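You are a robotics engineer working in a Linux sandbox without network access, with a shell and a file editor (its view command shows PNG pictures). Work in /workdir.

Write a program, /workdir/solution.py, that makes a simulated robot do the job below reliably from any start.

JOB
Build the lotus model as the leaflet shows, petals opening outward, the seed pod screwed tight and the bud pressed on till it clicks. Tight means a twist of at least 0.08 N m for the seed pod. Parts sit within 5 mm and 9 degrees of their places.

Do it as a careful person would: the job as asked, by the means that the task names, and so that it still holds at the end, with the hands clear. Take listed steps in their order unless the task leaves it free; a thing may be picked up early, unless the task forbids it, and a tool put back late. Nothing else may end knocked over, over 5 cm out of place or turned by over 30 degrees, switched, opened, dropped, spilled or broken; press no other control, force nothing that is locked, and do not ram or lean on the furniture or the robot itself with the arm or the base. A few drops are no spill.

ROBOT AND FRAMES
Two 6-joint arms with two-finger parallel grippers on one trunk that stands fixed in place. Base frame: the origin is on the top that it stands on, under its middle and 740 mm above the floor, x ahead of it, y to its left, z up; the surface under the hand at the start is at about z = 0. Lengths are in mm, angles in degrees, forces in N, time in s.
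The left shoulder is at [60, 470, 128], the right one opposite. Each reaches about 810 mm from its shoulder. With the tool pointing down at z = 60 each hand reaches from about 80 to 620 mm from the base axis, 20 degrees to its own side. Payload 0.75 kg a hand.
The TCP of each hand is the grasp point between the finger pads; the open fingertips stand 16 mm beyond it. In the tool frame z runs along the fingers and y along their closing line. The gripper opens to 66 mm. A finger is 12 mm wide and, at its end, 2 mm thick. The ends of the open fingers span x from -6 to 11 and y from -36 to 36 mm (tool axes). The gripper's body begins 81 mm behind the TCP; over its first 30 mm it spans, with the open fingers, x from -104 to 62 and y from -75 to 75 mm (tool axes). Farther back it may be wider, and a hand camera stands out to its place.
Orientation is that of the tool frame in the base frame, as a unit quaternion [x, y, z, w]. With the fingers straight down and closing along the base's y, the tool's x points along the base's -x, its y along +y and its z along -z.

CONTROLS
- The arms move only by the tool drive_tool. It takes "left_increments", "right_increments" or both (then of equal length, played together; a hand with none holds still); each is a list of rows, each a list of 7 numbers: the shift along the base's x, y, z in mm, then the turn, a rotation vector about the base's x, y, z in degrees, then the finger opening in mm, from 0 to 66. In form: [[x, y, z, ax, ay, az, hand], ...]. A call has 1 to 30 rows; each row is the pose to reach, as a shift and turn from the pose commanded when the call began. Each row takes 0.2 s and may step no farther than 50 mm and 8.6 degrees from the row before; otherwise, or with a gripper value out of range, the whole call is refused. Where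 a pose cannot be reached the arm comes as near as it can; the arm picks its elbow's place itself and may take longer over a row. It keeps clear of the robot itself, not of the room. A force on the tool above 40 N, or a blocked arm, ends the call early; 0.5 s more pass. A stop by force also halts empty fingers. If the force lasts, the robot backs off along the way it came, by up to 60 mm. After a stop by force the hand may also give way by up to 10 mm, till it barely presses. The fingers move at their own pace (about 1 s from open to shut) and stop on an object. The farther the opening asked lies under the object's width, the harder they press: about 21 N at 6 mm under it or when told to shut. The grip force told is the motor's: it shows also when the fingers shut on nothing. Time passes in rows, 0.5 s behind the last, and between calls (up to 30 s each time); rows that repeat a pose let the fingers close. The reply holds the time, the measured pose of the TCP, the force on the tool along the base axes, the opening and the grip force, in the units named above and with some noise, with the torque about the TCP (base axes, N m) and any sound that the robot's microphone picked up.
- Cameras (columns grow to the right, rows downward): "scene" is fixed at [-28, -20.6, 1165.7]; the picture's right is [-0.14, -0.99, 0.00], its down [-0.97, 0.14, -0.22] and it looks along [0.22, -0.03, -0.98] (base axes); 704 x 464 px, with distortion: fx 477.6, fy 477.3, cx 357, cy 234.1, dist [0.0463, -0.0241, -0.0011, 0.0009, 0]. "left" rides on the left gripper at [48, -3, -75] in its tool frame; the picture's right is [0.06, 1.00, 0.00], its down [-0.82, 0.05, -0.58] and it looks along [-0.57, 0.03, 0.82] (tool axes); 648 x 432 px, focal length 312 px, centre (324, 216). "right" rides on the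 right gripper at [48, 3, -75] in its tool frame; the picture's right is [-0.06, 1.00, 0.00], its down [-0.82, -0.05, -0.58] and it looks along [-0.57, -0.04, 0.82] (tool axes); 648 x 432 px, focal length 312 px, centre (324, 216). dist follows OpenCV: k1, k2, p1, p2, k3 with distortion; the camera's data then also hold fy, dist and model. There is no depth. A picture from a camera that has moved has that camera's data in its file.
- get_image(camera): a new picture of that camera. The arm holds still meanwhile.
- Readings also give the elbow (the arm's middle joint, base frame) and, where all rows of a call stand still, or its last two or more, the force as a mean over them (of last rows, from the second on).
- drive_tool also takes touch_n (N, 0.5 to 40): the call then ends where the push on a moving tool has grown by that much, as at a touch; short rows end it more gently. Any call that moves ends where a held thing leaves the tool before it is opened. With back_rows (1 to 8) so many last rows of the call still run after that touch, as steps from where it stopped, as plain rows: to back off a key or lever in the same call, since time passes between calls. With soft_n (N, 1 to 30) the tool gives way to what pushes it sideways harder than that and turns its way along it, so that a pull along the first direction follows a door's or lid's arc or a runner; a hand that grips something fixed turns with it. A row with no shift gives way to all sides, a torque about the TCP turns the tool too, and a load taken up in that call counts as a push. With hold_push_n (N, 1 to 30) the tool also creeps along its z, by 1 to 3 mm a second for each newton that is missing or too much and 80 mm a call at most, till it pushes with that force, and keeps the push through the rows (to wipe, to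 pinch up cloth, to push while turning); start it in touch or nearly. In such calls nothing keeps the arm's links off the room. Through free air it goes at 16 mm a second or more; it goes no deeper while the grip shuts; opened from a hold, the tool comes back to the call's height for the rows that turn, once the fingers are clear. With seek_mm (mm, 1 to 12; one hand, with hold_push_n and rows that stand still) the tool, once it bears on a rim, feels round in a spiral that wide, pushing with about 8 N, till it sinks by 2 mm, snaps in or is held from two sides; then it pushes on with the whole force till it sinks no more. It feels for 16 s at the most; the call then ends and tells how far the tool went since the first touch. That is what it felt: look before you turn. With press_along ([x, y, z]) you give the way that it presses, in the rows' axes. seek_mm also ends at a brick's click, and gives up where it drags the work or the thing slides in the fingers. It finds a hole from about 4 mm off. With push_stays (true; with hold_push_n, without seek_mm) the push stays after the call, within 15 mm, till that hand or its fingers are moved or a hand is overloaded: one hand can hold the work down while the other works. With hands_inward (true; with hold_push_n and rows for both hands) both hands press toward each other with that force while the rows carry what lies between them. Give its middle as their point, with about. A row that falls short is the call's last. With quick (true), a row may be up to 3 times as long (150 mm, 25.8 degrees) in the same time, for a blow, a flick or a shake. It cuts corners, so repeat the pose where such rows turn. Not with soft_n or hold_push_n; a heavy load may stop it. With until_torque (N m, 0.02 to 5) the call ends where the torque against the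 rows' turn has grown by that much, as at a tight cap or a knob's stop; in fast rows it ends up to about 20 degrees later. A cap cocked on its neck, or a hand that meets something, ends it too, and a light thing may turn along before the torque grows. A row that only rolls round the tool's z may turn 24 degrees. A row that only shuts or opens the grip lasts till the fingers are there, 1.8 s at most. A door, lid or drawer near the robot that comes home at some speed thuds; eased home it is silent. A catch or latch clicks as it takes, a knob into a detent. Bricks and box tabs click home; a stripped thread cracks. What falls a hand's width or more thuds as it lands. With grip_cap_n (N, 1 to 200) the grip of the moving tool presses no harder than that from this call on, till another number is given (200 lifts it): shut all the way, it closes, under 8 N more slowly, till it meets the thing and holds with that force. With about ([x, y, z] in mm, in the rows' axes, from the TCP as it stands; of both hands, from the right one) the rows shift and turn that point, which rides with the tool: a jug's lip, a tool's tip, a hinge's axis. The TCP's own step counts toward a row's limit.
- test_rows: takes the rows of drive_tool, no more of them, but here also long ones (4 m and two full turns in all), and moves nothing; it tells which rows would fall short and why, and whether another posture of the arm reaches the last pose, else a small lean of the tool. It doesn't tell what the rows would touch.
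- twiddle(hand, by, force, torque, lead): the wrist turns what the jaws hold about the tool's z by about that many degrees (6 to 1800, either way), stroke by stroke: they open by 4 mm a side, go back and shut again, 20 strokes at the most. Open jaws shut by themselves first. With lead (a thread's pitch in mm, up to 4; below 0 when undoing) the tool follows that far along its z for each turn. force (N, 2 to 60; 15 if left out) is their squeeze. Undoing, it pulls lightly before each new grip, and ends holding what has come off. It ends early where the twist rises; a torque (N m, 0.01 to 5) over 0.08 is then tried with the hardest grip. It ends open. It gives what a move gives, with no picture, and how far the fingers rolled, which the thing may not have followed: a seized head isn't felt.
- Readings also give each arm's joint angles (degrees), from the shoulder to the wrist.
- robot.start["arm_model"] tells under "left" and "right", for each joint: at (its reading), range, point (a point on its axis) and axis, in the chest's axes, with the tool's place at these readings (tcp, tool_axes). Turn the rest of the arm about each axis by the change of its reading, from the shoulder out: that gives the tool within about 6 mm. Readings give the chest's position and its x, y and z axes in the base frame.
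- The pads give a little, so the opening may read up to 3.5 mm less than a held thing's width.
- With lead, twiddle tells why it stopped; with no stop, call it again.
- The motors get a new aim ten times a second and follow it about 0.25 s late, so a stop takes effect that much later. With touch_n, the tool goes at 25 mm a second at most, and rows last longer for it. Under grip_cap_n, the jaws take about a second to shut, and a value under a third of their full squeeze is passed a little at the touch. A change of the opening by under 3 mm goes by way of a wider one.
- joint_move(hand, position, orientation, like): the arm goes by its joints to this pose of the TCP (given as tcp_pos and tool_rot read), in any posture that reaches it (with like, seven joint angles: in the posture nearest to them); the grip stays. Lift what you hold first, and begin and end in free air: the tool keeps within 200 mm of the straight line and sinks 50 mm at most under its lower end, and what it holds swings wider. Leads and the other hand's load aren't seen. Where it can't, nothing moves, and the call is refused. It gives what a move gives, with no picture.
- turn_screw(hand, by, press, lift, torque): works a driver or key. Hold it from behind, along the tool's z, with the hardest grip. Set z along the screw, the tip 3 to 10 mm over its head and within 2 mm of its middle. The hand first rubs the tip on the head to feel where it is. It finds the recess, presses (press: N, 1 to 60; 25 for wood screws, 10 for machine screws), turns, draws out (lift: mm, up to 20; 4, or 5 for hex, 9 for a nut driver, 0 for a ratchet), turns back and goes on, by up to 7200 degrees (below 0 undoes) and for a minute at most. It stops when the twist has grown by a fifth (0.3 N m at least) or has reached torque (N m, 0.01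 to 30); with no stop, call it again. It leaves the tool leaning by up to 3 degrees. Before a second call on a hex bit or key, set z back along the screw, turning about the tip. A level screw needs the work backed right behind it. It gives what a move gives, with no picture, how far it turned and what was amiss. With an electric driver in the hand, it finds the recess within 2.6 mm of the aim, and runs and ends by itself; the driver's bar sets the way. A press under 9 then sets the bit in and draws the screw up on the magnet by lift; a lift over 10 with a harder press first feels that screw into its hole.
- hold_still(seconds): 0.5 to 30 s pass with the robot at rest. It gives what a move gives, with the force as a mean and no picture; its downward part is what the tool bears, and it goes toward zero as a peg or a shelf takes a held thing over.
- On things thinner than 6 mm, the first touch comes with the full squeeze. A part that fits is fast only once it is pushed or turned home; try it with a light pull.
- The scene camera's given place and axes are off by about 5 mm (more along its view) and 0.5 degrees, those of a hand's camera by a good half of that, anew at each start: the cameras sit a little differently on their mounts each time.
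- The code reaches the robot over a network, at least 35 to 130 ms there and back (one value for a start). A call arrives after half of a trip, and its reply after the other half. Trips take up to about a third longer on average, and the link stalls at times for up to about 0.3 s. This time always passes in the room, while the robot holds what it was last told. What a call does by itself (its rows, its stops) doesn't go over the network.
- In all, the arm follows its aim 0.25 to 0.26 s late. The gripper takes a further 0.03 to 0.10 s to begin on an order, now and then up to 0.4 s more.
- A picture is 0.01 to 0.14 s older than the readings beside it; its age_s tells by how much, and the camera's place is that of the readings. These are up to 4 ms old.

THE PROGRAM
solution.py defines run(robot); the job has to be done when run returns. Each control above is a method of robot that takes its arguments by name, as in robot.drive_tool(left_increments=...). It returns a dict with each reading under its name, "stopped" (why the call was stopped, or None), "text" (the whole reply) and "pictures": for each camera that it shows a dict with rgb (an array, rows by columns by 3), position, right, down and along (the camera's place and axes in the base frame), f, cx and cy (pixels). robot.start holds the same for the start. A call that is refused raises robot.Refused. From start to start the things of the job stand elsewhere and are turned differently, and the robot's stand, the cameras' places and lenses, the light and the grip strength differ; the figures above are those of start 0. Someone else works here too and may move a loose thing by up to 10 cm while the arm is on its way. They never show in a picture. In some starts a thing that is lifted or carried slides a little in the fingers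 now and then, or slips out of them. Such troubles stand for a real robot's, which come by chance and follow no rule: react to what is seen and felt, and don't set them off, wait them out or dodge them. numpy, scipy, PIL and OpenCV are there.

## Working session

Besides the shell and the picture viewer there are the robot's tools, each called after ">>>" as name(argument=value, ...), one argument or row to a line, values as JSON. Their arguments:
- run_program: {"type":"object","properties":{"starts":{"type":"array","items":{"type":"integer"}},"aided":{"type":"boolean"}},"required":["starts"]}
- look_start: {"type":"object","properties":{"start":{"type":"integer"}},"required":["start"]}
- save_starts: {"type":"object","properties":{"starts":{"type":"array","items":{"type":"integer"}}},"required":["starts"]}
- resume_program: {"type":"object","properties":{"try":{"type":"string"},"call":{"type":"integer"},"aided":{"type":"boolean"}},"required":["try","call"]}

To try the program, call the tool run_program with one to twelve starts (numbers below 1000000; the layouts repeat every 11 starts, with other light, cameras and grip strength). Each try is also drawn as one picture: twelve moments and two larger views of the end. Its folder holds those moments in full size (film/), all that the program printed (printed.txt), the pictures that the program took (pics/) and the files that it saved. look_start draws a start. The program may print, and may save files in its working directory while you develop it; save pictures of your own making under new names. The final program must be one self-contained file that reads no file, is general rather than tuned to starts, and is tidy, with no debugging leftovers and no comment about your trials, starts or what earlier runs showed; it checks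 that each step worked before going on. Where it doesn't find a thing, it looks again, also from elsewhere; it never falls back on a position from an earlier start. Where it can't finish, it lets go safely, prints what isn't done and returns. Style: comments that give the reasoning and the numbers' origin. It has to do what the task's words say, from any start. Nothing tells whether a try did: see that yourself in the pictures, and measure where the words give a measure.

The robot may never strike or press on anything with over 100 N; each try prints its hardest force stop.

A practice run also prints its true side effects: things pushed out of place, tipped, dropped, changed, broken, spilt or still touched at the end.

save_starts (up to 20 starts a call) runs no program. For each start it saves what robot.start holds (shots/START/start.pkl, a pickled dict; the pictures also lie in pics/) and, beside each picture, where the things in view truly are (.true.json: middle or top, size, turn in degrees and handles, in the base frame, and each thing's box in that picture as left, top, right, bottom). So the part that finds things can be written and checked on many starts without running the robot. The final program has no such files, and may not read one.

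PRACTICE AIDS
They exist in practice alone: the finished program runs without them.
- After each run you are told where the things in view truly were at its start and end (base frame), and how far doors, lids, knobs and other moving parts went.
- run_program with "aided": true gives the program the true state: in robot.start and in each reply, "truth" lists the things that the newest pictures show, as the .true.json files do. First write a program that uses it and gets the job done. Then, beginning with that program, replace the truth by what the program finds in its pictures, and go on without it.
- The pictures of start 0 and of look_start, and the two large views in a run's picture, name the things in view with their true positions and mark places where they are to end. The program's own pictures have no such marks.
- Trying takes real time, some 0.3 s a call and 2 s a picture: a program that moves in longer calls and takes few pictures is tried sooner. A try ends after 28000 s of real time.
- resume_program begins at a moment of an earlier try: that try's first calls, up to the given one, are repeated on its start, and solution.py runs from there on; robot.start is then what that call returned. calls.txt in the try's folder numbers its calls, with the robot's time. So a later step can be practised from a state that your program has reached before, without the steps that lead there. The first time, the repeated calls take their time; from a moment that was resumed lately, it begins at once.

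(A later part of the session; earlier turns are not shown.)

```bash
cd /workdir; cat src/70_grasps.py src/75_plan.py
```

```text
# ---------------------------------------------------------------- ways to hold a part

class Grasp:
    """The tool's pose in a part's frame, with the part's width there and the opening to come in with.

    `cost` rates the hold itself; `fitting` rates it for putting the part into the model, None if unfit.
    The hand may come in turned by `askew`, a rotation vector; the part then squares up as the fingers shut.
    Grasps of one name differ only by the part's symmetry.
    """

    def __init__(self, name, point, along, closing, down, bite, width, spare, cost, fitting=None, middle=3.1, askew=(0, 0, 0)):
        rot = spin(askew) @ np.c_[np.cross(closing, along), closing, along]
        down = down @ rot
        # The fingertips end at z = 16 and span x = -2 to 8.2; their leading corner passes the point by `bite`.
        lead = np.clip(down[0] / 0.2, -1, 1)
        inward = np.array([-0.6 * lead, 0, -0.8])
        self.tool = pose(point, rot) @ pose(inward * bite / (inward @ down) - [middle + 5.1 * lead, 0, 16])
        self.name, self.point, self.closing, self.cost, self.fitting = name, point, closing, cost, fitting
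        self.width, self.opening = width, min(66, round(width + 2 * spare))


# Where a turned part can be held: the height on it, its width there, the bite, and the least and the
# greatest lean of the tool from straight down the part's axis.  The first place serves for fitting it.
NECKS = {"leaf": [(54.5, 17.3, 5, 0, 45), (22, 7.8, 6, 90, 150)],
         "stem": [(102.5, 15.8, 6, 0, 45), (45, 12.4, 7, 75, 135)],
         "ring": [(19, 35.6, 12, 0, 30), (6, 24.4, 6, 60, 180)],
         "pod": [(26, 31.7, 8, 0, 135), (4, 19.3, 5, 90, 180)],
         "stalk": [(124, 9.8, 8, 0, 105), (70, 9.8, 6, 60, 120), (14, 9.8, 6, 75, 180)],
         "bud": [(28.5, 33.2, 8, 0, 135), (4.5, 16.9, 5, 90, 180)]}
# Leans in which a part can be fitted, from, best, to.  A lean above zero lowers the camera, so that it sees
# under the part; the pod is turned about the tool's axis and so has to be held right on it.
FITTING_LEANS = {"leaf": (-30, 0, 45), "stem": (-30, 10, 45), "ring": (-15, 5, 30), "pod": (0, 0, 0),
                 "stalk": (0, 25, 30), "bud": (0, 35, 75)}


def round_grasps(kind):
    low, best, high = FITTING_LEANS[kind]
    for k, (height, width, bite, least, most) in enumerate(NECKS[kind]):
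        for lean, yaw in itertools.product(range(-165, 181, 15), range(0, 360, 15)):
            if least <= abs(lean) <= most:
                along = flat(yaw) * math.sin(lean * RAD) - Z * math.cos(lean * RAD)
                down = unit(along - Z) if abs(lean) <= 45 else along
                fitting = ((lean - best) / 30) ** 2 if k == 0 and low <= lean <= high else None
                yield Grasp("round %d %d %d" % (k, lean, yaw % 60 * (kind == "stem")), Z * height, along, flat(yaw + 90), down, bite,
                            width, 6.5, k + 0.3 * abs(math.sin(2 * lean * RAD)), fitting, 0 if (kind, lean) == ("pod", 0) else 3.1)


RIM = 2


def blade_grasps(kind):
    """A lying petal is taken across its width or by its tab.  It is fitted held flat near its tip: only so do the
    fingers keep off its neighbours, and only so does the camera see the slot."""
    blade, leans = BLADES[kind], (-45, -30, -15, 0, 15, 30, 45)
    # A grip askew is still within the pads' friction, and lets the hand lean aside where room or reach is short.
    for (share, skew), side in itertools.product(((0.45, 0), (0.55, 0), (0.65, 0), (0.55, 22), (0.55, -22)), (1, -1)):
        rim, normal = blade.cut(share, [1])
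        middle, closing = rim[0] * [1, 0, 1] - normal * blade.THICK / 2, spin(normal * skew) @ Y
        for lean, face, bite in itertools.product(leans, (1, -1), (3.2, 4.8, 8.5)):
            along = -face * normal * math.cos(lean * RAD) - np.cross(closing, normal) * math.sin(lean * RAD)
            yield Grasp("across %.2f %d %d %d %d %.0f" % (share, skew, side, lean, face, bite), middle, along, side * closing,
                        -face * normal, bite, 2 * rim[0, 1] / math.cos(skew * RAD), 6,
                        (lean / 40) ** 2 + 10 / bite - 1 + 5 * abs(share - 0.55) + abs(skew) / 9)
    for lean, side, face, bite, roll, skew in itertools.product(range(-45, 61, 15), (1, -1), (1, -1), (2.5, 5), (0, 18, -18), (0, 22, -22)):
        along = face * X * math.cos(lean * RAD) + Z * math.sin(lean * RAD)
        yield Grasp("tab %d %d %d %.0f %d %d" % (side, lean, face, bite, roll, skew), Z * 10, along, side * Y, along, bite, blade.TAB_WIDE,
                    5.5 + abs(skew) / 11, 0.5 + (lean / 45) ** 2 + 5 / bite + (abs(roll) + abs(skew)) / 14,
                    askew=roll * np.cross(Y, along) + skew * along)
    for share, edge in itertools.product((0.4, 0.55, 0.7), (1, -1)):
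        (rim, within), _ = blade.cut(share, [edge, 0.7 * edge])
        inward, lengthwise = unit(within - rim), unit(blade.cut(share + 0.03, [edge])[0][0] - blade.cut(share - 0.03, [edge])[0][0])
        lengthwise = unit(lengthwise - inward * (lengthwise @ inward))
        normal = edge * np.cross(inward, lengthwise)
        for lean, steep, side in itertools.product((-30, -15, 0, 15, 30), (0, 18, 32), (1, -1)):
            yield Grasp("rim %.2f %d %d %d %d" % (share, edge, side, lean, steep), rim + 3 * inward - normal * blade.THICK / 2,
                        spin(normal * lean) @ inward, side * normal, inward, 3, 3, 4.5, RIM + (lean / 40) ** 2 + steep / 13,
                        askew=np.cross(normal, inward) * steep)
    for lean, yaw in itertools.product((-40, 0, 40), range(0, 360, 90)):
        along = Z * math.cos(lean * RAD) + flat(yaw + 90) * math.sin(lean * RAD)
        yield Grasp("end %d %d" % (yaw, lean), Z * 6, along, flat(yaw), along, 4.5, blade.TAB_WIDE if yaw % 180 else blade.TAB_THICK, 6.5,
                    (lean / 50) ** 2 + 0.3 * bool(yaw % 180))
    face, normal = blade.cut(0.7, [0])
    for lean, side in itertools.product(range(-60, 61, 15), (1, -1)):
        along = Y * math.sin(lean * RAD) - np.cross(Y, normal) * math.cos(lean * RAD)
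        yield Grasp("flat %d %d" % (side, lean), face[0] - normal * blade.THICK / 2, along, side * normal, along, 6, 3, 6.5,
                    0.5, (lean / 35) ** 2)


@functools.lru_cache(None)
def grasps(kind):
    """All the ways to hold a part in which the open hand stays off it."""
    found, clear = list(round_grasps(kind) if kind in NECKS else blade_grasps(kind)), {}
    for grasp in found:
        if grasp.name not in clear:
            balls = hand_balls(grasp.opening)
            clear[grasp.name] = gaps_to(SHAPES[kind], np.eye(4), apply(grasp.tool, balls[:, :3]), balls[:, 3], 5).min() > 0.8
    return [grasp for grasp in found if clear[grasp.name]]


def hands_clear(between, opening, other_opening, margin=4):
    """Whether two open hands, the second at this pose in the first one's frame, stay apart."""
    if between[2, 2] > 0.3:                    # under about 70 degrees apart their bodies meet
        return False
    ours, theirs = hand_balls(opening), hand_balls(other_opening)
    return (cdist(ours[:, :3], apply(between, theirs[:, :3])) - ours[:, 3:] - theirs[:, 3]).min() > margin


# ---------------------------------------------------------------- planning

class Joint:
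    """How a part goes into the model: what carries it, its seats there, and the way that its foot takes.

    `mouth` is the foot's height above the seat where it enters, and `bite` the depth from which it is surely in.
    The way's points are given from the mouth, and kept in the seat's frame.
    """

    def __init__(self, carrier, seats, mouth, way=((0, 0, 24), (0, 0, 6)), bite=2.2):
        self.carrier, self.seats, self.mouth, self.bite = carrier, seats, mouth, bite
        self.way = [np.add(point, Z * mouth) for point in way]


HOLE_DEPTH, SLOT_DEPTH = 19.6, 12      # as far as the parts go in
JOINTS = {"leaf": Joint("base", [pose((*HOLES["leaf"], BASE_TOP - HOLE_DEPTH))], HOLE_DEPTH, bite=3),
          "stem": Joint("base", [pose((*HOLES["stem"], BASE_TOP - HOLE_DEPTH)) @ turned(Z, 60 * k) for k in range(6)], HOLE_DEPTH),
          "ring": Joint("stem", [pose(Z * HUB_TOP)], POST_TOP - HUB_TOP, [(0, 0, 28), (0, 0, 6)]),
          "pod": Joint("stem", [pose(Z * POST_TOP)], STUD_TOP - POST_TOP, bite=0.8),       # the thread stops it 1.7 mm in
          "large": Joint("stem", [slot @ pose(Z * -SLOT_DEPTH) for slot in SLOTS["large"]], SLOT_DEPTH, [(6, 0, 24), (0, 0, 6)]),
          # The stamens overhang the inner slots, so a small petal comes in aslant.
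          "small": Joint("stem", [slot @ pose(Z * -SLOT_DEPTH) for slot in SLOTS["small"]], SLOT_DEPTH, [(10, 0, 28), (3.5, 0, 6)]),
          "stalk": Joint("base", [pose((*HOLES["stalk"], BASE_TOP - HOLE_DEPTH))], HOLE_DEPTH, bite=3),
          "bud": Joint("stalk", [pose(Z * STALK_SHOULDER)], STALK_TOP - STALK_SHOULDER)}
STAND_OFF, LIFT = 48, 30               # how far back a hand waits and looks; how far a part is lifted straight up
HANDOVER = 5                           # the cost of passing a part from hand to hand
MEETING_TURNS = np.array([spin(Z * yaw) @ spin(X * tilt) @ spin(Y * roll)
                          for yaw in (0, -30, 30) for tilt in (0, -25, 25) for roll in range(0, 360, 30)])
MEETING_PLACES = np.array(list(itertools.product((220, 310, 400), (-200, -100, 0, 100, 200), (150, 240))), float)


class Planner:
    """Finds the chain of grasps that takes one kind of part from where it is into the model."""

    def __init__(self, room, kind):
        self.room, self.kind, self.joint = room, kind, JOINTS[kind]
        self.carrier = room.the(self.joint.carrier)
        taken = [thing.pose[:2, 3] for thing in room.things if thing.kind == kind and thing.holder is self.carrier]
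        seats = [seat for seat in self.joint.seats if all(norm(seat[:2, 3] - at) > 7 for at in taken)]
        spins = range(0, 360, 15) if kind in NECKS and kind != "stem" else (0,)
        self.seats = np.array([seat @ turned(Z, yaw) for seat in seats for yaw in spins])
        self.rated = {}
        # A part that stands askew in its seat is out of the way by the time it is fitted anew.
        self.astray = [thing for thing in room.things if thing.kind == kind and not thing.holder and thing.middle[2] > 30]

    def fittings(self, arm, held, grasp):
        """The cost of each free seat for this arm, with the part at the pose `held` in its hand."""
        if grasp.fitting is None:
            return np.full(len(self.seats), np.inf)
        places, back = self.carrier.place() @ self.seats, inverse(held)
        costs = grasp.fitting + self.room.postures(arm, places @ back, grasp.opening - 3, skip=self.astray, margin=1.0)
        for k in np.flatnonzero(np.isfinite(costs)):
            above = places[k] @ pose(self.joint.way[0]) @ back
            costs[k] += self.room.postures(arm, [above], grasp.width, (self.kind, held), self.astray)[0] / 2
        return costs

    def best_seat(self, arm, held, grasp):
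        """The easiest seat from which the hand also gets out again, with its cost."""
        costs = self.fittings(arm, held, grasp)
        for k in np.argsort(costs)[:np.isfinite(costs).sum()]:
            joints = arm.joints_for(self.carrier.place() @ self.seats[k] @ inverse(held))
            if self.room.way_out(arm, joints, grasp.opening - 3, STAND_OFF, self.astray, 0.5):
                return costs[k], self.seats[k]
        return np.inf, None

    def finish_cost(self, arm, grasp):
        if (arm, grasp.name) not in self.rated:
            self.rated[arm, grasp.name] = self.best_seat(arm, inverse(grasp.tool), grasp)[0]
        return self.rated[arm, grasp.name]

    def meeting(self, giver, held, hold, grasp):
        """Where the giver can offer the part for this grasp of the other hand: (cost, the giver's joint angles)."""
        taker, between = self.room.partner(giver), held @ grasp.tool
        # The line from wrist to wrist is laid about along the line from shoulder to shoulder.
        across = unit(Z - between[:3, 2])
        aside = unit(np.cross(across, between[:3, 2] + 0.01 * X + 0.02 * Y))
        tools = np.tile(np.eye(4), (len(MEETING_PLACES), len(MEETING_TURNS), 1, 1))
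        tools[..., :3, :3] = MEETING_TURNS @ np.array([giver.side * aside, -giver.side * across, -np.cross(aside, across)])
        tools[..., :3, 3] = MEETING_PLACES[:, None]
        tools = tools.reshape(-1, 4, 4)
        ours, theirs = giver.joints_for(tools), taker.joints_for(tools @ between)
        waiting = taker.joints_for(tools @ between @ pose(Z * -STAND_OFF))
        costs = (strain(ours) + strain(theirs) + strain(waiting) / 2 + strain(giver.joints_for(tools @ pose(Z * -STAND_OFF))) / 2
                 + np.nan_to_num(abs(ours - giver.joints).max(1) + abs(theirs[:, 5])) / 200 + tools[:, 2, 3] / 300
                 + ramp(np.linalg.norm(tools[:, :2, 3] - self.room.the("base").middle[:2], axis=1), 190, 110))    # not over the model
        best = np.argsort(costs)[:min(60, np.isfinite(costs).sum())]
        for arm, joints, opening, load in ((giver, ours, hold.opening, (self.kind, held)), (taker, theirs, grasp.opening, None),
                                           (taker, waiting, grasp.opening, None)):
            if len(best):
                best = best[self.room.clearance(arm, joints[best], opening, load) > 18]
        return (costs[best[0]] / 2, ours[best[0]]) if len(best) else (np.inf, None)

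    def relay(self, giver, held, hold, further=2):
        """The best next handover: (cost to the end, the other hand's grasp, the giver's joint angles).

        If the other hand can't fit the part, it holds it for the giver to take it anew; so many `further` times at most.
        """
        taker, best = self.room.partner(giver), (np.inf, None, None)
        fitting = [(HANDOVER + grasp.cost + self.finish_cost(taker, grasp), grasp, False) for grasp in grasps(self.kind)]
        passing = [(2 * HANDOVER + grasp.cost, grasp, True) for grasp in grasps(self.kind) if further]
        tries = 0
        for cost, grasp, again in sorted(fitting + passing, key=lambda option: option[0]):
            if cost + 2 >= best[0] or tries > (6 if best[1] else 30):
                break
            if hands_clear(held @ grasp.tool, hold.opening, grasp.opening):
                if again:
                    cost += self.relay_cost(taker, grasp, further - 1) - HANDOVER
                if cost < best[0]:
                    tries += 1
                    extra, joints = self.meeting(giver, held, hold, grasp)
                    best = min(best, (cost + extra, grasp, joints), key=lambda option: option[0])
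        return best

    def relay_cost(self, arm, grasp, further=2):
        if (arm, grasp.name, further) not in self.rated:
            self.rated[arm, grasp.name, further] = self.relay(arm, inverse(grasp.tool), grasp, further)[0]
        return self.rated[arm, grasp.name, further]

    def picks(self, arm, thing, skip, margin):
        """The grasps by which this arm can take the part up, with their costs."""
        found = []
        for opening, group in itertools.groupby(sorted(grasps(self.kind), key=lambda grasp: grasp.opening), lambda grasp: grasp.opening):
            group = list(group)
            tools = thing.place() @ np.array([grasp.tool for grasp in group])
            costs = self.room.postures(arm, tools, opening, skip=skip, margin=margin)
            for failed in self.room.mishaps:
                alike = ramp(np.einsum("nij,ij->n", tools[:, :3, :3], failed[:3, :3]), 2.6, 3)      # within 35 degrees
                costs += (1.5 + 4 * alike) * (np.linalg.norm(tools[:, :3, 3] - failed[:3, 3], axis=1) < 30)
            tools[:, 2, 3] += LIFT
            costs += strain(arm.joints_for(tools)) / 2
            found += [(cost + grasp.cost, grasp) for cost, grasp in zip(costs, group) if np.isfinite(cost)]
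        return found

    def first_step(self, things):
        """Which of these parts to take up, and how: (arm, part, grasp, what the fingers may brush), or None."""
        light = [thing for thing in self.room.things if thing.kind in BLADES and thing.holder is None]
        # Petals that lie near the flower go first, before it spreads over them.
        later = {thing: 8 * ramp(norm((thing.middle - self.carrier.middle)[:2]), 160, 220) * (self.kind == "large") for thing in things}
        for brushed, margin in (([], 0.8), (light, -1.0)):
            options = []
            for arm in self.room.arms:
                partner = self.room.partner(arm)
                passed = min(min(self.finish_cost(each, grasp) for grasp in grasps(self.kind)) + count * HANDOVER
                             for each, count in ((partner, 1), (arm, 2)))
                options += [(cost + later[thing] + min(self.finish_cost(arm, grasp), passed), cost + later[thing], arm, thing, grasp)
                            for thing in things for cost, grasp in self.picks(arm, thing, [thing] + brushed, margin)]
            best, relayed = (np.inf, None), set()
            for hope, cost, arm, thing, grasp in sorted(options, key=lambda option: option[0]):
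                if hope + 2.5 >= best[0] or len(relayed) > (4 if best[1] and self.kind in BLADES else 40):
                    break
                if self.room.way_out(arm, arm.joints_for(thing.place() @ grasp.tool), grasp.opening, STAND_OFF, brushed, margin):
                    onward = self.finish_cost(arm, grasp)
                    if onward > HANDOVER + 3:
                        onward = min(onward, self.relay_cost(arm, grasp))
                        relayed.add((arm, grasp.name))
                    best = min(best, (cost + onward, (arm, thing, grasp, brushed)), key=lambda option: option[0])
            if best[1]:
                DEBUG('plan', best[1][0].name, best[1][1].middle.round(), best[1][2].name, cost=best[0], brushed=len(brushed))
                return best[1]
        return None

    def better_places(self, petal):
        """Shifts over the table that meet nothing and leave the petal easy to take, the best first."""
        room, points, rated = self.room, apply(petal.pose, petal.shape.skin(5)[0]), []
        others = np.vstack([apply(thing.place(), thing.shape.skin(6)[0]) for thing in room.things if thing is not petal])
        others = cKDTree(others[(others[:, 2] > points[:, 2].min() + 3) & (others[:, 2] < points[:, 2].max() + 5), :2])
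        for length, angle in itertools.product((25, 50, 75), range(0, 360, 30)):
            shift = length * flat(angle)
            crowded = [(others.query((points + shift * share)[:, :2])[0] < 5).sum() for share in np.linspace(0, 1, length // 5)]
            if max(crowded) <= 1.15 * crowded[0] + 1:       # pushed against a tray, it would take the tray along
                there = Thing(petal.kind, shifted(petal.pose, shift))
                costs = sorted(cost for arm in room.arms for cost, _ in self.picks(arm, there, [petal], 0.8))
                if costs:
                    rated.append((np.mean((costs + [15] * 12)[:12]) + length / 50, shift))
        return [shift for _, shift in sorted(rated, key=lambda option: option[0])]

    def way_to_push(self, petals):
        """How to push one of these petals to a better place: (arm, petal, where the shut fingers start, their shift)."""
        room = self.room
        turns = [hand_pose(0 * X, *angles)[:3, :3] for angles in itertools.product(range(0, 360, 30), (0, 20, 40), range(0, 360, 45))]
        for petal in petals:
            points, back = apply(petal.pose, petal.shape.skin(3)[0]), inverse(petal.pose)
            middle = np.r_[points[:, :2].mean(0), points[:, 2].min() + 3]
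            for shift, run_up, arm in itertools.product(self.better_places(petal)[:14], (4, 12), room.arms):
                way = unit(shift)
                behind = ((middle - points[abs((points - middle) @ np.cross(Z, way)) < 7]) @ way).max()
                start, shift = apply(back, middle - way * (behind + 6 + run_up)), shift + way * run_up
                touches = [Grasp("push", start, turn[:, 2], turn[:, 1], -back[:3, 2], 0, 0, 1, 0) for turn in back[:3, :3] @ turns]
                tools = petal.pose @ np.array([touch.tool for touch in touches])
                costs = room.postures(arm, tools, 2) + room.chance.random(len(tools))
                for share in np.linspace(0.2, 1, 5) if np.isfinite(costs).any() else ():
                    costs += room.postures(arm, tools + pose(shift * share) - np.eye(4), 2, skip=[petal], margin=3.5) / 3
                for k in np.argsort(costs)[:min(12, np.isfinite(costs).sum())]:
                    if all(room.way_out(arm, arm.joints_for(shifted(tools[k], by)), 2, STAND_OFF, skip)
                           for by, skip in ((0 * X, []), (shift, [petal]))):
                        DEBUG('push', arm.name, petal.middle.round(), shift.round(), cost=costs[k], lean=angle_between(tools[k][:3, 2], -Z))
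                        return arm, petal, touches[k], shift
        return None
```

```bash
cd /workdir; cat src/80_hands.py
```

```text
# ---------------------------------------------------------------- handling the parts

class Lost(Failed):
    """A part is not where it should be, or may have been pushed away."""

    def __init__(self, thing, what=None):
        super().__init__(what or "the %s is not where it was" % NAMES[thing.kind])
        self.thing = thing


BORNE_OUT = 0.45                       # right poses get a support of 0.55 to 0.95, wrong ones seldom as much as this
WIDE, NEAR = COARSE[1:] + (0.6,), COARSE[3:] + (0.6,)
# How far a pose may be off (x, y, z, turns).  In the hand a part slides along the pads and swivels between them.
LYING, IN_HAND, STEADY = [4, 4, 1.5, 3, 3, 4], [2, 1, 2, 4, 8, 4], [0.7, 0.5, 0.7, 2, 3, 2]
SLIPS = np.array([(0, 0, 0, 0, 0, 0), (0, 0, 0, 0, 7, 0), (0, 0, 0, 0, -7, 0), (0, 0, 6, 0, 0, 0), (0, 0, 2, 0, 18, 0),
                  (0, 0, 2, 0, -18, 0), (0, 0, 0, 0, 0, 16), (0, 0, 0, 0, 0, -16), (0, 0, 2, 14, 0, 0), (0, 0, 2, -14, 0, 0),
                  (0, 0, 4, 0, 35, 0), (0, 0, 4, 0, -35, 0)], float)
EMPTY = 1.2                            # fingers that shut further hold nothing: a petal keeps them 2.8 mm apart


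class Hands:
    """Takes parts up, passes them on and lets them go, each time by sight."""

    def __init__(self, room):
        self.room, self.link = room, room.link

    def sight(self, thing, views, spread, slips=SLIPS[:1], loose=()):
        """Fits a part to pictures, from further first guesses if it fits badly; tells whether they bear it out."""
        if isinstance(thing.holder, Arm) and thing.holder.opening < EMPTY:
            raise Lost(thing)
        first, fits = thing.pose, []
        for slip in slips:
            thing.pose = turned_about(first, FINGERTIPS, slip)
            fit({thing: spread}, views, self.room.things, WIDE, loose=loose)
            fits.append((thing.support - 0.03 * slip.any(), thing.pose))
            if thing.support > 0.72:
                break
        thing.support, thing.pose = max(fits, key=lambda option: option[0])
        DEBUG('  sight', thing.kind, [round(each[0], 2) for each in fits], moved=moved(thing, first))
        DEBUG_VIEW('sight ' + thing.kind, views, [thing], self.room.things)
        if thing.support < BORNE_OUT:
            thing.pose = first
        return thing.support >= BORNE_OUT

    def approach(self, arm, thing, grasp, brushed):
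        """Brings the open fingers round the part, after a look from close by."""
        room = self.room

        def way_in(length):
            path = room.way_out(arm, arm.joints_for(thing.place() @ grasp.tool), grasp.opening, length, brushed, -1.5)
            if path is None:
                raise Failed("no room to reach the %s" % NAMES[thing.kind])
            return path[-1]

        waiting = way_in(STAND_OFF)
        arm.gap = 50 if room.clearance(arm, waiting, 50)[0] > 4 and grasp.opening < 50 else grasp.opening      # open, they hide less
        room.travel(arm, waiting, rest=2)
        spread, slips = LYING, SLIPS[:1]
        if thing.holder:        # it is turned as the other hand saw it, if it did; their ideas of a place differ by up to 3 mm
            spread, slips = ([2.5] * 3 + [2] * 3, slips) if thing.support > BORNE_OUT else ([2.5] * 3 + [6] * 3, SLIPS)
        if not self.sight(thing, [self.link.look(arm)], spread, slips):
            raise Lost(thing)
        goal, near = thing.place() @ grasp.tool, arm.tool_at(way_in(26))
        arm.gap = grasp.opening
        arm.slide(near, speed=0.4, rest=2)
        arm.settle(near, FINGERTIPS, (2, 3, 2), 2)
        arm.slide(goal, speed=0.2, free=False)
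        blocked = norm(twist_between(goal, arm.tool)[:3]) > 6          # then trimming would only press harder
        off = arm.settle(goal, FINGERTIPS, (1.5, 1.0, 2), 0 if blocked else 4)
        DEBUG('  at grasp', off, twist_between(goal, arm.tool))
        if off > 2.5:
            raise Failed("the fingers did not get round the %s" % NAMES[thing.kind])

    def close_on(self, arm, thing, grasp):
        """Shuts the fingers; they draw the part to their middle and square it up."""
        arm.relax(0)
        DEBUG('  gripped', grasp.name, opening=arm.opening, width=grasp.width)
        if not max(EMPTY, grasp.width - 6) < arm.opening < grasp.width + 4:
            arm.grip(grasp.opening)
            raise Failed("the fingers did not close on the %s" % NAMES[thing.kind])
        thing.pass_to(arm)
        point, closing = apply(thing.pose, grasp.point), thing.pose[:3, :3] @ grasp.closing
        thing.pose, thing.grasp = turned_about(thing.pose, point, np.r_[-point * Y, np.cross(closing, Y) / RAD]), grasp

    def pick(self, arm, thing, grasp, brushed):
        self.room.park(self.room.partner(arm))
        self.room.mishaps.append(thing.place() @ grasp.tool)        # struck out again once it has worked
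        try:
            self.approach(arm, thing, grasp, brushed)
            self.close_on(arm, thing, grasp)
        except Failed as trouble:
            raise Lost(thing, str(trouble)) from trouble
        arm.slide(shifted(arm.tool, Z * LIFT), rest=2)
        self.sight(thing, [self.link.look(arm)], IN_HAND, SLIPS)
        self.room.mishaps.pop()

    def push(self, arm, thing, touch, shift):
        """Pushes a petal over the table with the side of the shut fingers."""
        self.room.park(self.room.partner(arm))
        self.approach(arm, thing, touch, [])
        arm.slide(shifted(thing.place() @ touch.tool, shift), speed=0.12, free=False)
        thing.pose = shifted(thing.pose, shift + 5 * unit(shift))
        self.draw_back(arm)

    def hand_over(self, giver, thing, grasp, joints):
        room, taker, hold = self.room, self.room.partner(giver), thing.grasp
        if room.clearance(giver, joints, giver.opening, room.load(giver), other=taker)[0] < 20:
            room.park(taker)
        room.travel(giver, joints, rest=2)
        giver.relax()
        self.sight(thing, [self.link.look(giver)], IN_HAND, SLIPS)
        if not hands_clear(thing.pose @ grasp.tool, hold.opening, grasp.opening, 2):
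            raise Failed("the %s has shifted in the hand" % NAMES[thing.kind])
        CHECKPOINT('offer', self)
        self.approach(taker, thing, grasp, [])
        self.close_on(taker, thing, grasp)
        giver.grip(hold.opening)
        giver.slide(giver.tool @ pose(Z * -STAND_OFF), rest=2)
        views = [self.link.look(taker), self.link.look(giver)]
        self.sight(thing, views, IN_HAND, SLIPS, loose=views[1:])

    def draw_back(self, arm):
        """Takes an open hand straight out from between the parts."""
        for margin in (0.5, -1.5, -np.inf):
            path = self.room.way_out(arm, arm.joints, arm.opening, STAND_OFF, margin=margin)
            if path:
                return arm.follow(path, 0.25, rest=2)
        raise Failed("the %s hand can't draw back" % arm.name)

    def set_down(self, arm, thing):
        """Puts a part on a free piece of the table, as low and as upright as it can be held."""
        room, shape = self.room, thing.shape
        spots = np.array([(x, y * arm.side, 0.0) for x in range(140, 460, 35) for y in range(0, 560, 35)])
        others = np.vstack([apply(each.place(), each.shape.skin(12)[0]) for each in room.things if each is not thing])
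        free = np.minimum(cKDTree(others[:, :2]).query(spots[:, :2])[0], 75)
        spots = spots[np.argsort(np.linalg.norm(spots - (280, 260 * arm.side, 0), axis=1) / 12 - free)[:6]]
        tools, costs = [], []
        for spot, yaw, pitch in itertools.product(spots, range(0, 360, 45), range(-30, 76, 15)):
            held = hand_pose(spot * 0, yaw, pitch) @ thing.pose
            middle, lowest = apply(held, shape.centre), apply(held, shape.corners)[..., 2].min()
            tools.append(hand_pose(spot - middle * [1, 1, 0] + Z * (room.table + 2.5 - lowest), yaw, pitch))
            costs.append((middle[2] - lowest) / 10 if thing.kind in BLADES else angle_between(held[:3, 2], Z) / 4)
        above = np.array([shifted(tool, Z * LIFT) for tool in tools])
        costs += room.postures(arm, tools, thing.grasp.opening) + room.postures(arm, above, arm.opening, room.load(arm), margin=8)
        if not np.isfinite(costs).any():
            raise Failed("no place was found to set the %s down" % NAMES[thing.kind])
        room.park(room.partner(arm))
        room.travel(arm, arm.joints_for(above[np.argmin(costs)]))
        arm.slide(tools[np.argmin(costs)], speed=0.15, free=False)
        arm.relax(thing.grasp.opening - 3)
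        thing.pass_to(None)
        self.draw_back(arm)


# ---------------------------------------------------------------- putting a part in

# A mouth catches a part from about 1 mm off, while sight errs by 0.4 mm and a move by 0.7 mm.  So the first
# pecks aim at its middle, and later ones go round it in case sight is further off.
PECKS = [0 * X] * 3 + [1.1 * flat(90 + 144 * k) for k in range(5)] + [0 * X] + [2 * flat(90 + 154 * k) for k in range(7)]
PLAY = [0.3, 0.3, 0.4, 1.2, 1.2, 1.5]  # how a stem or stalk moves in its hole
SEATED = [1, 1, 2.5, 4, 4, 4]
TIGHT = 0.12                           # N m: the 0.08 asked for, and a margin for the motors' rough sense of torque
POD_REACH = 522                        # with the fingers straight down over the stem an arm gives out at about 550 mm


def sits_right(thing, shift, angle):
    off = inverse(thing.seat) @ thing.pose
    turn = norm(turn_of(off[:3, :3])) if thing.kind in BLADES else angle_between(off[:3, 2], Z)
    DEBUG('  sits', thing.kind, thing.support, thing.seen, off[:3, 3], turn_of(off[:3, :3]))
    return norm(off[:3, 3]) < shift and turn < angle


class Fitting:
    """One attempt to put a held part into its seat, while the other hand's camera watches from the side."""

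    def __init__(self, hands, arm, thing, seat):
        self.hands, self.room, self.link = hands, hands.room, hands.link
        self.arm, self.thing, self.seat, self.joint = arm, thing, seat, JOINTS[thing.kind]
        self.base, self.carrier = self.room.the("base"), self.room.the(self.joint.carrier)
        self.riders = [other for other in self.room.things if other.holder is self.carrier and other.kind == "pod"]
        self.watcher, self.shift = None, np.zeros(3)
        self.drag = self.way_nearer() if thing.kind == "stem" else 0 * X

    def tool_for(self, foot):
        """The tool's pose that puts the part upright with its foot at this point of the seat's frame."""
        return self.carrier.place() @ self.seat @ pose(foot) @ inverse(self.thing.pose)

    def foot(self):
        """Where the part's foot is, in the seat's frame."""
        return (inverse(self.carrier.place() @ self.seat) @ self.thing.place())[:3, 3]

    def way_nearer(self):
        """How to shift the base, by 40 mm at most, so that an arm can screw the pod on from straight above."""
        hole = (self.base.pose @ self.seat)[:3, 3]
        rim = apply(self.base.pose, lathe([(100, 6), (100, 20)], 96, squash=0.76).reshape(-1, 3))
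        shifts = np.array([0 * X] + [length * flat(angle) for length in (10, 20, 30, 40) for angle in range(90, 271, 15)])
        free = self.room.gaps(rim + shifts[:, None], np.zeros(len(rim)), self.room.model())
        far = cdist((hole + shifts)[:, :2], [arm.shoulder[:2] for arm in self.room.arms]).min(1)
        costs = np.maximum(far - POD_REACH, 0) + 0.3 * np.linalg.norm(shifts, axis=1) + shifts.any(1) * (5 + 25 * ramp(free, 6, 2))
        return shifts[costs.argmin()]

    def take_places(self):
        """The working hand goes above the seat, and the other to where it sees the part come down."""
        arm, room, thing, other = self.arm, self.room, self.thing, self.room.partner(self.arm)
        room.park(other)
        room.travel(arm, arm.joints_for(self.tool_for(self.joint.way[0])))
        at_mouth, seated = (arm.joints_for(self.tool_for(Z * height)) for height in (self.joint.mouth, 0))
        last = arm.joints_for(shifted(arm.tool_at(seated), self.drag))
        busy = [at_mouth, arm.joints, seated, last] + (room.way_out(arm, last, 44, STAND_OFF, margin=-np.inf) or [])[-1:]
        if thing.kind == "pod":
            busy += [np.r_[joints[:5], roll] for joints in (seated, busy[-1]) for roll in range(-165, 166, 30)]
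        where, points = arm.tool_at(at_mouth) @ thing.pose, thing.shape.skin(4)[0]
        low = points[points[:, 2] < 16]
        points = np.vstack([low[::max(1, len(low) // 20)], thing.shape.probes[thing.shape.probes[:, 2] < 60]])
        face = where[:3, :3] @ BLADES[thing.kind].cut(0.4, [0])[1] if thing.kind in BLADES else None
        post = room.lookout(other, apply(where, points), busy, face)
        DEBUG('lookout', post, drag=self.drag)
        if post is not None:
            self.watcher, other.gap = other, 66
            room.travel(other, post)
        self.link.drive({each: [each.joints - each.sag(each.joints)] * 3 for each in room.arms}, free=False)

    def look(self):
        views = [self.link.look(arm) for arm in (self.arm, self.watcher) if arm]
        for view in views[1:]:
            view.shift = self.shift
        return views

    def watch(self, views, spread, shifted_by=0.7, rounds=NEAR, riders=()):
        """Fits part and model to the same pictures, so that the arms' and the cameras' errors drop out."""
        model = {self.carrier: PLAY, self.base: np.multiply([1, 1, 0.6, 0.1, 0.1, 0.6], shifted_by)}
        spreads = {self.thing: spread, **model} if spread else model
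        DEBUG_FIRSTS(spreads)
        fit(spreads, views, self.room.things, rounds, riders or self.riders, views[1:])
        self.shift = views[-1].shift
        DEBUG('  watch', *['%.2f' % thing.support for thing in spreads], foot=self.foot(), held=moved(list(spreads)[0], _LAST['firsts'][0]), base=moved(self.base, _LAST['firsts'][-1])[[0, 1, 2, 5]], shift=self.shift.round(1))
        DEBUG_VIEW('watch ' + self.thing.kind, views, list(spreads), self.room.things)

    def locate(self):
        """The part may have slid on the way here, and the model may have been moved."""
        views, model = self.look(), self.room.model()
        firsts = self.base.pose, self.carrier.pose
        fit({self.base: [12, 12, 1, 0.1, 0.1, 4]}, views, self.room.things, (18, 13, 9), model)
        self.watch(views, None, 4, COARSE, model)
        DEBUG('  model', joint_support(model), moved=norm(self.base.pose[:3, 3] - firsts[0][:3, 3]))
        # The whole model gets a support of 0.5 to 0.8; a fit that has run to a wrong place may get 0.45.
        if joint_support(model) < (0.28 if norm(self.base.pose[:3, 3] - firsts[0][:3, 3]) < 5 else 0.5):
            self.base.pose, self.carrier.pose = firsts
            raise Lost(self.base)
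        if not self.hands.sight(self.thing, views, IN_HAND, SLIPS, views[1:]):
            raise Lost(self.thing)
        self.watch(views, STEADY)

    def follow(self):
        """Like locate, for a part that has only been touched."""
        views = self.look()
        self.hands.sight(self.thing, views, IN_HAND, SLIPS[:3], views[1:])
        self.watch(views, STEADY)
        if self.thing.support < BORNE_OUT - 0.1:
            raise Lost(self.thing)

    def move(self, *feet, **options):
        return self.arm.slide(*[self.tool_for(foot) for foot in feet], speed=0.08, **options)

    def is_in(self, depth):
        foot = self.foot()
        return foot[2] < self.joint.mouth - depth and norm(foot[:2]) < 3.5

    def enter(self):
        """Pecks at the mouth, lightly and without sliding on it, till the part goes in."""
        mouth, poise = self.joint.mouth, self.joint.way[-1]
        for count, aim in enumerate(PECKS):
            self.move(aim + poise, rest=1)
            if count % 2 or not count or self.thing.kind in BLADES:
                self.follow()
            self.move(aim + Z * (mouth + 2), aim + Z * (mouth - 4.5), free=False)
            DEBUG('  peck', count, aim[:2], felt=self.foot())
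            if self.foot()[2] < mouth - self.joint.bite / 2:
                self.follow()
                home = {"pod": lambda: True, "bud": self.click_home}.get(self.thing.kind, self.push_home)
                if self.is_in(self.joint.bite) and home() or self.clicked():
                    return
            self.withdraw(2)
        raise Failed("the %s would not go in" % NAMES[self.thing.kind])

    def withdraw(self, height):
        """Straight up, till the foot is that high above the mouth."""
        rise = self.joint.mouth + height - self.foot()[2]
        if rise > 3:
            self.arm.slide(shifted(self.arm.tool, Z * rise), speed=0.1, free=False)

    def push_home(self):
        """The parts slide in freely, so a few newtons will do."""
        self.move(Z * -1.5, free=False)
        for _ in range(3):
            self.follow()
            if self.is_in(self.joint.mouth - 1.6):
                return True
            self.arm.lean_on(self.tool_for(Z * max(-1, self.foot()[2] - 4)))
        return False

    def clicked(self):
        return self.thing.kind == "bud" and any(sound in self.link.heard for sound in ("click", "snap"))

    def click_home(self):
        """Presses harder by some 4 N at a time, up to about 35 N; the bud mostly snaps on at 5 to 8."""
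        self.move(Z * -1, free=False)
        for _ in range(9):
            DEBUG('  pressing', self.foot(), self.link.heard)
            if self.clicked():
                return True
            self.arm.lean_on(self.tool_for(Z * (self.foot()[2] - 3)))
        self.arm.relax()
        self.follow()
        self.thing.flaw = "the bud was not heard to click" if self.is_in(self.joint.mouth - 1.6) and not self.clicked() else None
        return bool(self.thing.flaw)

    def watch_pod(self, height):
        """The pod stays on the stud, however the hand has risen or sunk round it."""
        self.thing.holder, self.thing.pose = self.carrier, self.seat @ pose(Z * height)
        self.watch(self.look(), [0.4, 0.4, 1.2, 1, 1, 0.1], 1.5)
        return float(np.clip(self.foot()[2], 0, self.joint.mouth))

    def regrip(self, height):
        """Opens, rolls the wrist back and takes hold again, lightly and right on the pod's axis; tells its height."""
        arm, thing = self.arm, self.thing
        arm.relax(44, grip_cap_n=200)
        arm.follow([np.r_[arm.joints[:5], -150]], rest=1)
        height = self.watch_pod(height)
        upright = self.carrier.place() @ self.seat @ pose(Z * height)
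        goal = min((upright @ turned(Z, yaw) @ thing.grasp.tool for yaw in range(360)), key=lambda tool: -tool[:3, 0] @ arm.tool[:3, 0])
        with contextlib.suppress(Failed):       # near its full stretch the arm gets only so close
            arm.settle(goal, FINGERTIPS, (0.9, 1.5, 1.5), 4)
        arm.relax(0, grip_cap_n=8)
        if abs(arm.opening - thing.grasp.width) > 5:
            raise Lost(thing)
        return height

    def screw_home(self):
        """Turns the pod down in strokes of the wrist, some eight of 300 degrees, and then tightens it."""
        arm, height, stops = self.arm, self.foot()[2], 0
        for stroke in range(16):
            aims = [np.r_[arm.aim[:5], each[5]] for each in arm.paced([np.r_[arm.joints[:5], 150]])]
            stopped = self.link.drive({arm: aims}, free=False, may_stop=True, until_torque=0.06)["stopped"]
            DEBUG('  stroke', stroke, arm.joints[5], height, arm.opening, arm.tool[2, 3])
            height, stops = max(0, height - 0.7), (stops + 1) * bool(stopped)       # the thread's pitch is 1 mm
            if stopped and (self.watch_pod(height) < 1.5 or stops > 2):
                break
            height = self.regrip(height)
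        else:
            raise Failed("it does not come down on its thread")
        CHECKPOINT('snug', self)
        for _ in range(4):
            reply = self.link.call("twiddle", hand=arm.name, by=60, force=15, torque=TIGHT, lead=1.0)
            DEBUG('  twiddle', reply['stopped'])
            arm.forget_aim()
            arm.grip(44, grip_cap_n=200)
            if "rose to the torque" in str(reply["stopped"]):
                return
        raise Failed("the twist does not rise")

    def run(self):
        """Tells whether the pictures show the part in its seat afterwards."""
        arm, thing = self.arm, self.thing
        self.take_places()
        CHECKPOINT('hover', self)
        self.locate()
        self.link.heard = ""
        # A pod or bud that has caught is never lifted again: it would draw its carrier out of the base.
        try:
            self.enter()
        except Failed:
            DEBUG('  fitting failed', trace=True)
            if not self.clicked():
                self.withdraw(4)
                self.move(self.joint.way[0])
                raise
        if thing.kind == "pod":
            try:
                self.screw_home()
            except Failed as trouble:
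                DEBUG('  screwing failed', trouble, trace=True)
                thing.flaw = "the seed pod is not tight, as %s" % trouble
        if self.drag.any():
            start = arm.tool
            arm.slide(shifted(start, self.drag), speed=0.08, free=False)
            self.base.pose = shifted(self.base.pose, (arm.tool - start)[:3, 3] * [1, 1, 0])
        arm.relax(thing.grasp.opening - 3, grip_cap_n=200)
        thing.holder, thing.pose, thing.seat = self.carrier, self.seat, self.seat
        self.hands.draw_back(arm)
        self.watch(self.look(), SEATED, 4 if self.drag.any() or thing.kind == "pod" else 1.5, WIDE)
        return sits_right(thing, 3.5, 7.5) and thing.support > BORNE_OUT       # well within the 5 mm and 9 degrees allowed
```

```bash
cd /workdir; cat src/90_job.py src/00_head.py; cat exp/rim.py exp/full.py
```

```text
# ---------------------------------------------------------------- the job

ORDER = ["leaf", "stem", "ring", "pod"] + ["large"] * 6 + ["small"] * 6 + ["stalk", "bud"]       # as on the leaflet
FIXTURES = ["left tray", "right tray", "base"]
TALL = FIXTURES + ["leaf", "stem", "stalk"]
TABLE = np.array([(0, -680, 0), (660, 680, 150)])


def less(kinds, things):
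    """The list of kinds with one entry struck out for each of the things."""
    return list((collections.Counter(kinds) - collections.Counter(thing.kind for thing in things)).elements())


class Builder:
    def __init__(self, robot):
        self.link = Link(robot)
        self.room = Room(self.link)
        self.hands = Hands(self.room)
        self.doubted = []               # mounted parts that are to be looked at from all sides

    def mounted(self):
        return [thing for thing in self.room.things if thing.seat is not None]

    def undone(self):
        return less(ORDER, self.mounted())

    def missing(self):
        """The kinds of the things whose place is not known."""
        return less(FIXTURES + ORDER, self.room.things)

    def find(self, views, low, high):
        things = self.room.things
        for tray in [thing for thing in things if "tray" in thing.kind]:        # a finger may have pushed it
            first = tray.pose
            fit({tray: [10, 10, 0.3, 0.05, 0.05, 3]}, best_views(views, tray, things, 5), things, (20, 14) + COARSE)
            DEBUG('  tray', tray.kind, tray.support, tray.seen, moved(tray, first))
            if tray.support < BORNE_OUT or tray.seen < 150:
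                tray.pose = first
        for tall in (True, False):
            wanted = [kind for kind in self.missing() if (kind in TALL) == tall]
            if wanted:
                things += search(wanted, views, things, np.maximum(low, TABLE[0]), np.minimum(high, [*TABLE[1, :2], 150 if tall else 80]))
        DEBUG('found; missing', self.missing())

    def get_bearings(self, aside):
        """Surveys the table, calibrates the arms on the pictures and finds the leaflet; returns the pictures."""
        views = survey(self.link, aside)
        points = calibrate(self.room.arms, views)
        for arm in self.room.arms:
            arm.white = table_colour([view for view in views if view.arm is arm])
        self.room.things.append(find_leaflet(points, views))
        return views

    def take_stock(self):
        room = self.room
        try:
            views = self.get_bearings(0 * X)
        except Failed:
            DEBUG('TROUBLE survey', trace=True)
            views = self.get_bearings(Z * 12 - X * 12)
        self.find(views, *TABLE)
        if self.missing():
            self.look_everywhere()
        if not all(room.the(kind) for kind in FIXTURES):
            raise Failed("the base and the two trays were not all found")
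        # The table stands in a corner of the room, and the trays keep their places on it.
        left, right = (room.the(kind).pose[:3, 3] for kind in FIXTURES[:2])
        room.table, room.right_wall, room.back_wall = (left[2] + right[2]) / 2, right[1] - 405, (left[0] + right[0]) / 2 + 400
        DEBUG('stock', *['%s %s %.2f' % (t.kind, t.middle.round().astype(int).tolist(), t.support) for t in room.things[3:]])

    def tour(self, arm, stops):
        """Pictures from those of the joint angles that the arm can get to."""
        room, views = self.room, []
        room.park(room.partner(arm))
        if not room.held_by(arm):
            arm.gap = 66
        for joints in stops:
            if within_range(joints) and room.clearance(arm, joints, 66, room.load(arm), other=room.partner(arm))[0] > 14:
                room.travel(arm, joints, rest=2)
                views.append(self.link.look(arm))
        return views

    def photograph(self, spot, distance, count):
        """Pictures of a spot from several sides, by the free hand that gets round it best."""
        tours = [(arm, self.room.viewpoints(arm, spot, distance, count)) for arm in self.room.arms if not self.room.held_by(arm)]
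        return self.tour(*max(tours, key=lambda option: len(option[1]) - norm(option[0].shoulder - spot) / 300))

    def look_for(self, spot):
        """Looks for the missing parts round a spot: a part that is moved or falls stays within some 100 mm."""
        spot = np.clip(spot * [1, 1, 0], (100, -560, 0), (520, 560, 0))
        self.find(self.photograph(spot, 290, 5), spot - [170, 170, 0], spot + 170)

    def find_anew(self, thing):
        self.room.things.remove(thing)
        self.look_for(thing.middle)

    def look_everywhere(self):
        """Goes over the whole table again, from somewhat other places; a petal that fitted badly may be of the other size."""
        room, views = self.room, []
        for arm in room.arms:
            tools = [nudged(mirrored(arm, *place), room.chance.normal(size=6) * [20, 20, 0, 4, 4, 15]) for place in SURVEY]
            views += self.tour(arm, arm.joints_for(np.array(tools)))
        room.things[:] = [thing for thing in room.things if thing.holder or thing.kind not in BLADES or thing.support > 0.65]
        self.find(views, *TABLE)
        if self.missing() and room.the("base"):
            self.look_for(room.the("base").middle)

    def inspect(self, things):
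        """Looks at the model from all sides; those of the things that don't sit right count as loose or missing again."""
        room, base = self.room, self.room.the("base")
        views, model = self.photograph(base.middle + Z * 60, 300, 5), room.model()
        low, high = base.middle * [1, 1, 0] - [220, 220, 0], base.middle + 220

        def stands(spread, rounds):
            fit({base: spread, **{thing: PLAY for thing in model if thing.holder is base}}, views, room.things, rounds, model)
            DEBUG('inspect base', base.support, joint_support(model))
            return max(base.support, joint_support(model)) > 0.4

        if not stands([5, 5, 2, 0.3, 0.3, 3], COARSE + (0.6,)):
            for found in search(["base"], views, [thing for thing in room.things if thing not in model], low, high - Z * 180):
                # Once parts stand in its holes, its two ends are told apart by how it lay before.
                base.pose = found.pose @ turned(Z, 180 * (len(model) > 1 and found.pose[:3, 0] @ base.pose[:3, 0] < 0))
            if not stands([3, 3, 1, 0.3, 0.3, 2], WIDE):
                raise Failed("the base was not found again")
        for thing in sorted(things, key=lambda each: ORDER.index(each.kind)):
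            riders = [other for other in model if other.holder is thing]
            thing.pose = thing.seat
            fit({thing: SEATED}, views, room.things, WIDE, riders)
            DEBUG_VIEW('inspect %s %d' % (thing.kind, things.index(thing)), best_views(views, thing, room.things, 2), [thing], room.things)
            if thing.support < 0.27 and thing.seen > 40 and not riders:
                room.things.remove(thing)
            elif not sits_right(thing, 5, 9.5) and thing.support > 0.55:
                if riders or thing.kind in ("pod", "bud"):
                    thing.flaw = "the %s sits askew or too high" % NAMES[thing.kind]
                else:
                    thing.pass_to(None)
        self.doubted = []
        if self.missing():
            self.find(views, low, high)

    def loose(self, kind):
        return [thing for thing in self.room.things if thing.kind == kind and thing.seat is None]

    def take_up(self, planner, things):
        """Picks one of these parts.  A petal that can't be got at, or has thrice slipped away, is first pushed elsewhere."""
        room, kind = self.room, planner.kind
        hopeful = [thing for thing in things if sum(norm(tool[:3, 3] - thing.middle) < 45 for tool in room.mishaps) < 3]
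        step = planner.first_step(hopeful if kind in BLADES else things)
        if step is None and kind in BLADES:
            room.mishaps.clear()
            way = planner.way_to_push([thing for thing in things if thing.middle[2] < 40])       # not one in the flower
            if way:
                try:
                    self.hands.push(*way)
                except Failed as trouble:
                    raise Lost(way[1], str(trouble)) from trouble
                self.find_anew(way[1])
            step = planner.first_step(self.loose(kind))
        if step is None:
            raise Failed("no way was found to take up the %s" % NAMES[kind])
        self.hands.pick(*step)
        return step[1]

    def mount(self, kind):
        room = self.room
        if not self.loose(kind):
            self.look_everywhere()
        loose = self.loose(kind)
        if not loose:
            raise Failed("the %s was not found" % NAMES[kind])
        planner = Planner(room, kind)
        thing = next((thing for thing in loose if thing.holder), None) or self.take_up(planner, loose)
        for _ in range(6):
            arm = thing.holder
            cost, seat = planner.best_seat(arm, thing.pose, thing.grasp)
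            onward, grasp, joints = planner.relay(arm, thing.pose, thing.grasp) if cost > HANDOVER + 3 else (np.inf, None, None)
            DEBUG('next', arm.name, fit=cost, relay=onward, grasp=grasp and grasp.name, at=grasp and arm.tool_at(joints)[:3, 3].round())
            if onward < cost:
                self.hands.hand_over(arm, thing, grasp, joints)
            elif seat is not None:
                if not Fitting(self.hands, arm, thing, seat).run():
                    self.doubted.append(thing)
                return
        raise Failed("the %s can't be fitted as it is held" % NAMES[kind])

    def recover(self, lost, start_afresh):
        """Gets the hands clear, finds out what they still hold, and looks again for what has gone astray."""
        room, astray = self.room, []
        for arm in sorted(room.arms, key=lambda each: room.held_by(each) is not None):
            thing = room.held_by(arm)
            arm.relax(0 if thing else max(arm.gap, arm.opening + 10), grip_cap_n=200)
            if thing and arm.opening < EMPTY:
                thing.pass_to(None)
                astray.append(thing)
            elif thing and (start_afresh or thing is lost):
                self.hands.set_down(arm, thing)
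                astray.append(thing)
            elif not thing and room.clearance(arm, arm.joints, arm.opening, other=room.partner(arm))[0] < 15:
                self.hands.draw_back(arm)
        if lost and (lost.kind == "base" or lost.seat is not None):
            self.inspect([thing for thing in self.mounted() if thing is lost])
        elif lost and lost not in astray:
            astray.append(lost)
        for thing in astray:
            self.find_anew(thing)

    def build(self):
        """Mounts part after part, and at the end looks the whole model over."""
        in_a_row, checks = 0, 2
        for _ in range(90):
            CHECKPOINT('before_%s' % (self.undone() + ['end'])[0], self)
            try:
                if self.doubted:
                    self.inspect(self.doubted)
                elif self.undone():
                    self.mount(self.undone()[0])
                    in_a_row = 0
                elif checks:
                    checks -= 1
                    self.inspect(self.mounted())
                    checks *= bool(self.undone())
                else:
                    return
            except Failed as trouble:
                DEBUG('TROUBLE', trouble, trace=True)
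                in_a_row += 1
                if in_a_row > 14:
                    raise
                with contextlib.suppress(Failed):       # the next attempt shows what is still amiss
                    self.recover(trouble.thing if isinstance(trouble, Lost) else None, in_a_row % 3 == 0)

    def stand_back(self):
        """Sets down whatever is still held and takes both hands away from the model."""
        for arm in self.room.arms:
            with contextlib.suppress(Failed):
                if self.room.held_by(arm):
                    self.hands.set_down(arm, self.room.held_by(arm))
        for arm in self.room.arms * 2:                  # one may have to wait for the other
            with contextlib.suppress(Failed):
                self.room.park(arm)


def run(robot):
    builder = Builder(robot)
    try:
        builder.take_stock()
        builder.build()
    except Failed as trouble:
        print("Stopped: %s." % trouble)
    finally:
        builder.stand_back()
    faults = ["not mounted: %s (%d)" % (NAMES[kind], count) for kind, count in collections.Counter(builder.undone()).items()]
    faults += [thing.flaw for thing in builder.mounted() if thing.flaw]
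    print("Not done: %s." % "; ".join(faults) if faults else "The lotus is built.")
"""Builds the lotus model with two soft arms.

Lengths are in mm and angles in degrees.  A pose is a 4x4 matrix in the base frame.
"""
import collections
import contextlib
import functools
import itertools
import math

import cv2
import numpy as np
from scipy import ndimage, sparse
from scipy.sparse.csgraph import dijkstra
from scipy.spatial import cKDTree
from scipy.spatial.distance import cdist
from scipy.spatial.transform import Rotation

cv2.setNumThreads(1)
RAD = math.pi / 180
HANDS = ("left", "right")
X, Y, Z = np.eye(3)


class Failed(Exception):
    """A step did not work; the caller looks again or gives the step up."""


def _undone(self): return [k for k in less(ORDER, self.mounted()) if k not in ('ring', 'pod', 'stalk', 'bud')]
Builder.undone = _undone
_picks = Planner.picks
_mode = [0]
def picks(self, arm, thing, skip, margin):
    out = []
    for c, g in _picks(self, arm, thing, skip, margin):
        n = g.name.split()
        if _mode[0] == 1 and n[0] == 'rim': c -= 14 + 2 * (n[-1] == '32')
        if _mode[0] == 2 and n[0] == 'tab' and n[-2:] != ['0', '0']: c -= 14 + 1.5 * (n[-1] != '0' and n[-2] != '0')
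        out.append((c, g))
    return out
Planner.picks = picks
_take = Builder.take_up; _pushed = set()
def take_up(self, planner, things):
    _mode[0] = 0
    if planner.kind in BLADES:
        key = (planner.kind, len(things))
        if len(things) in (6, 4, 3) and key not in _pushed:
            _pushed.add(key); way = planner.way_to_push(things[::-1][len(things) % 3:])
            if way:
                first = way[1].middle
                try: self.hands.push(*way)
                except Failed as trouble: raise Lost(way[1], str(trouble)) from trouble
                self.find_anew(way[1]); things = self.loose(planner.kind)
                DEBUG('pushed', way[3].round(), (things[-1].middle - first).round(), self.missing())
        _mode[0] = 2 if len(things) in (5, 2) else 1
    return _take(self, planner, things)
Builder.take_up = take_up
```

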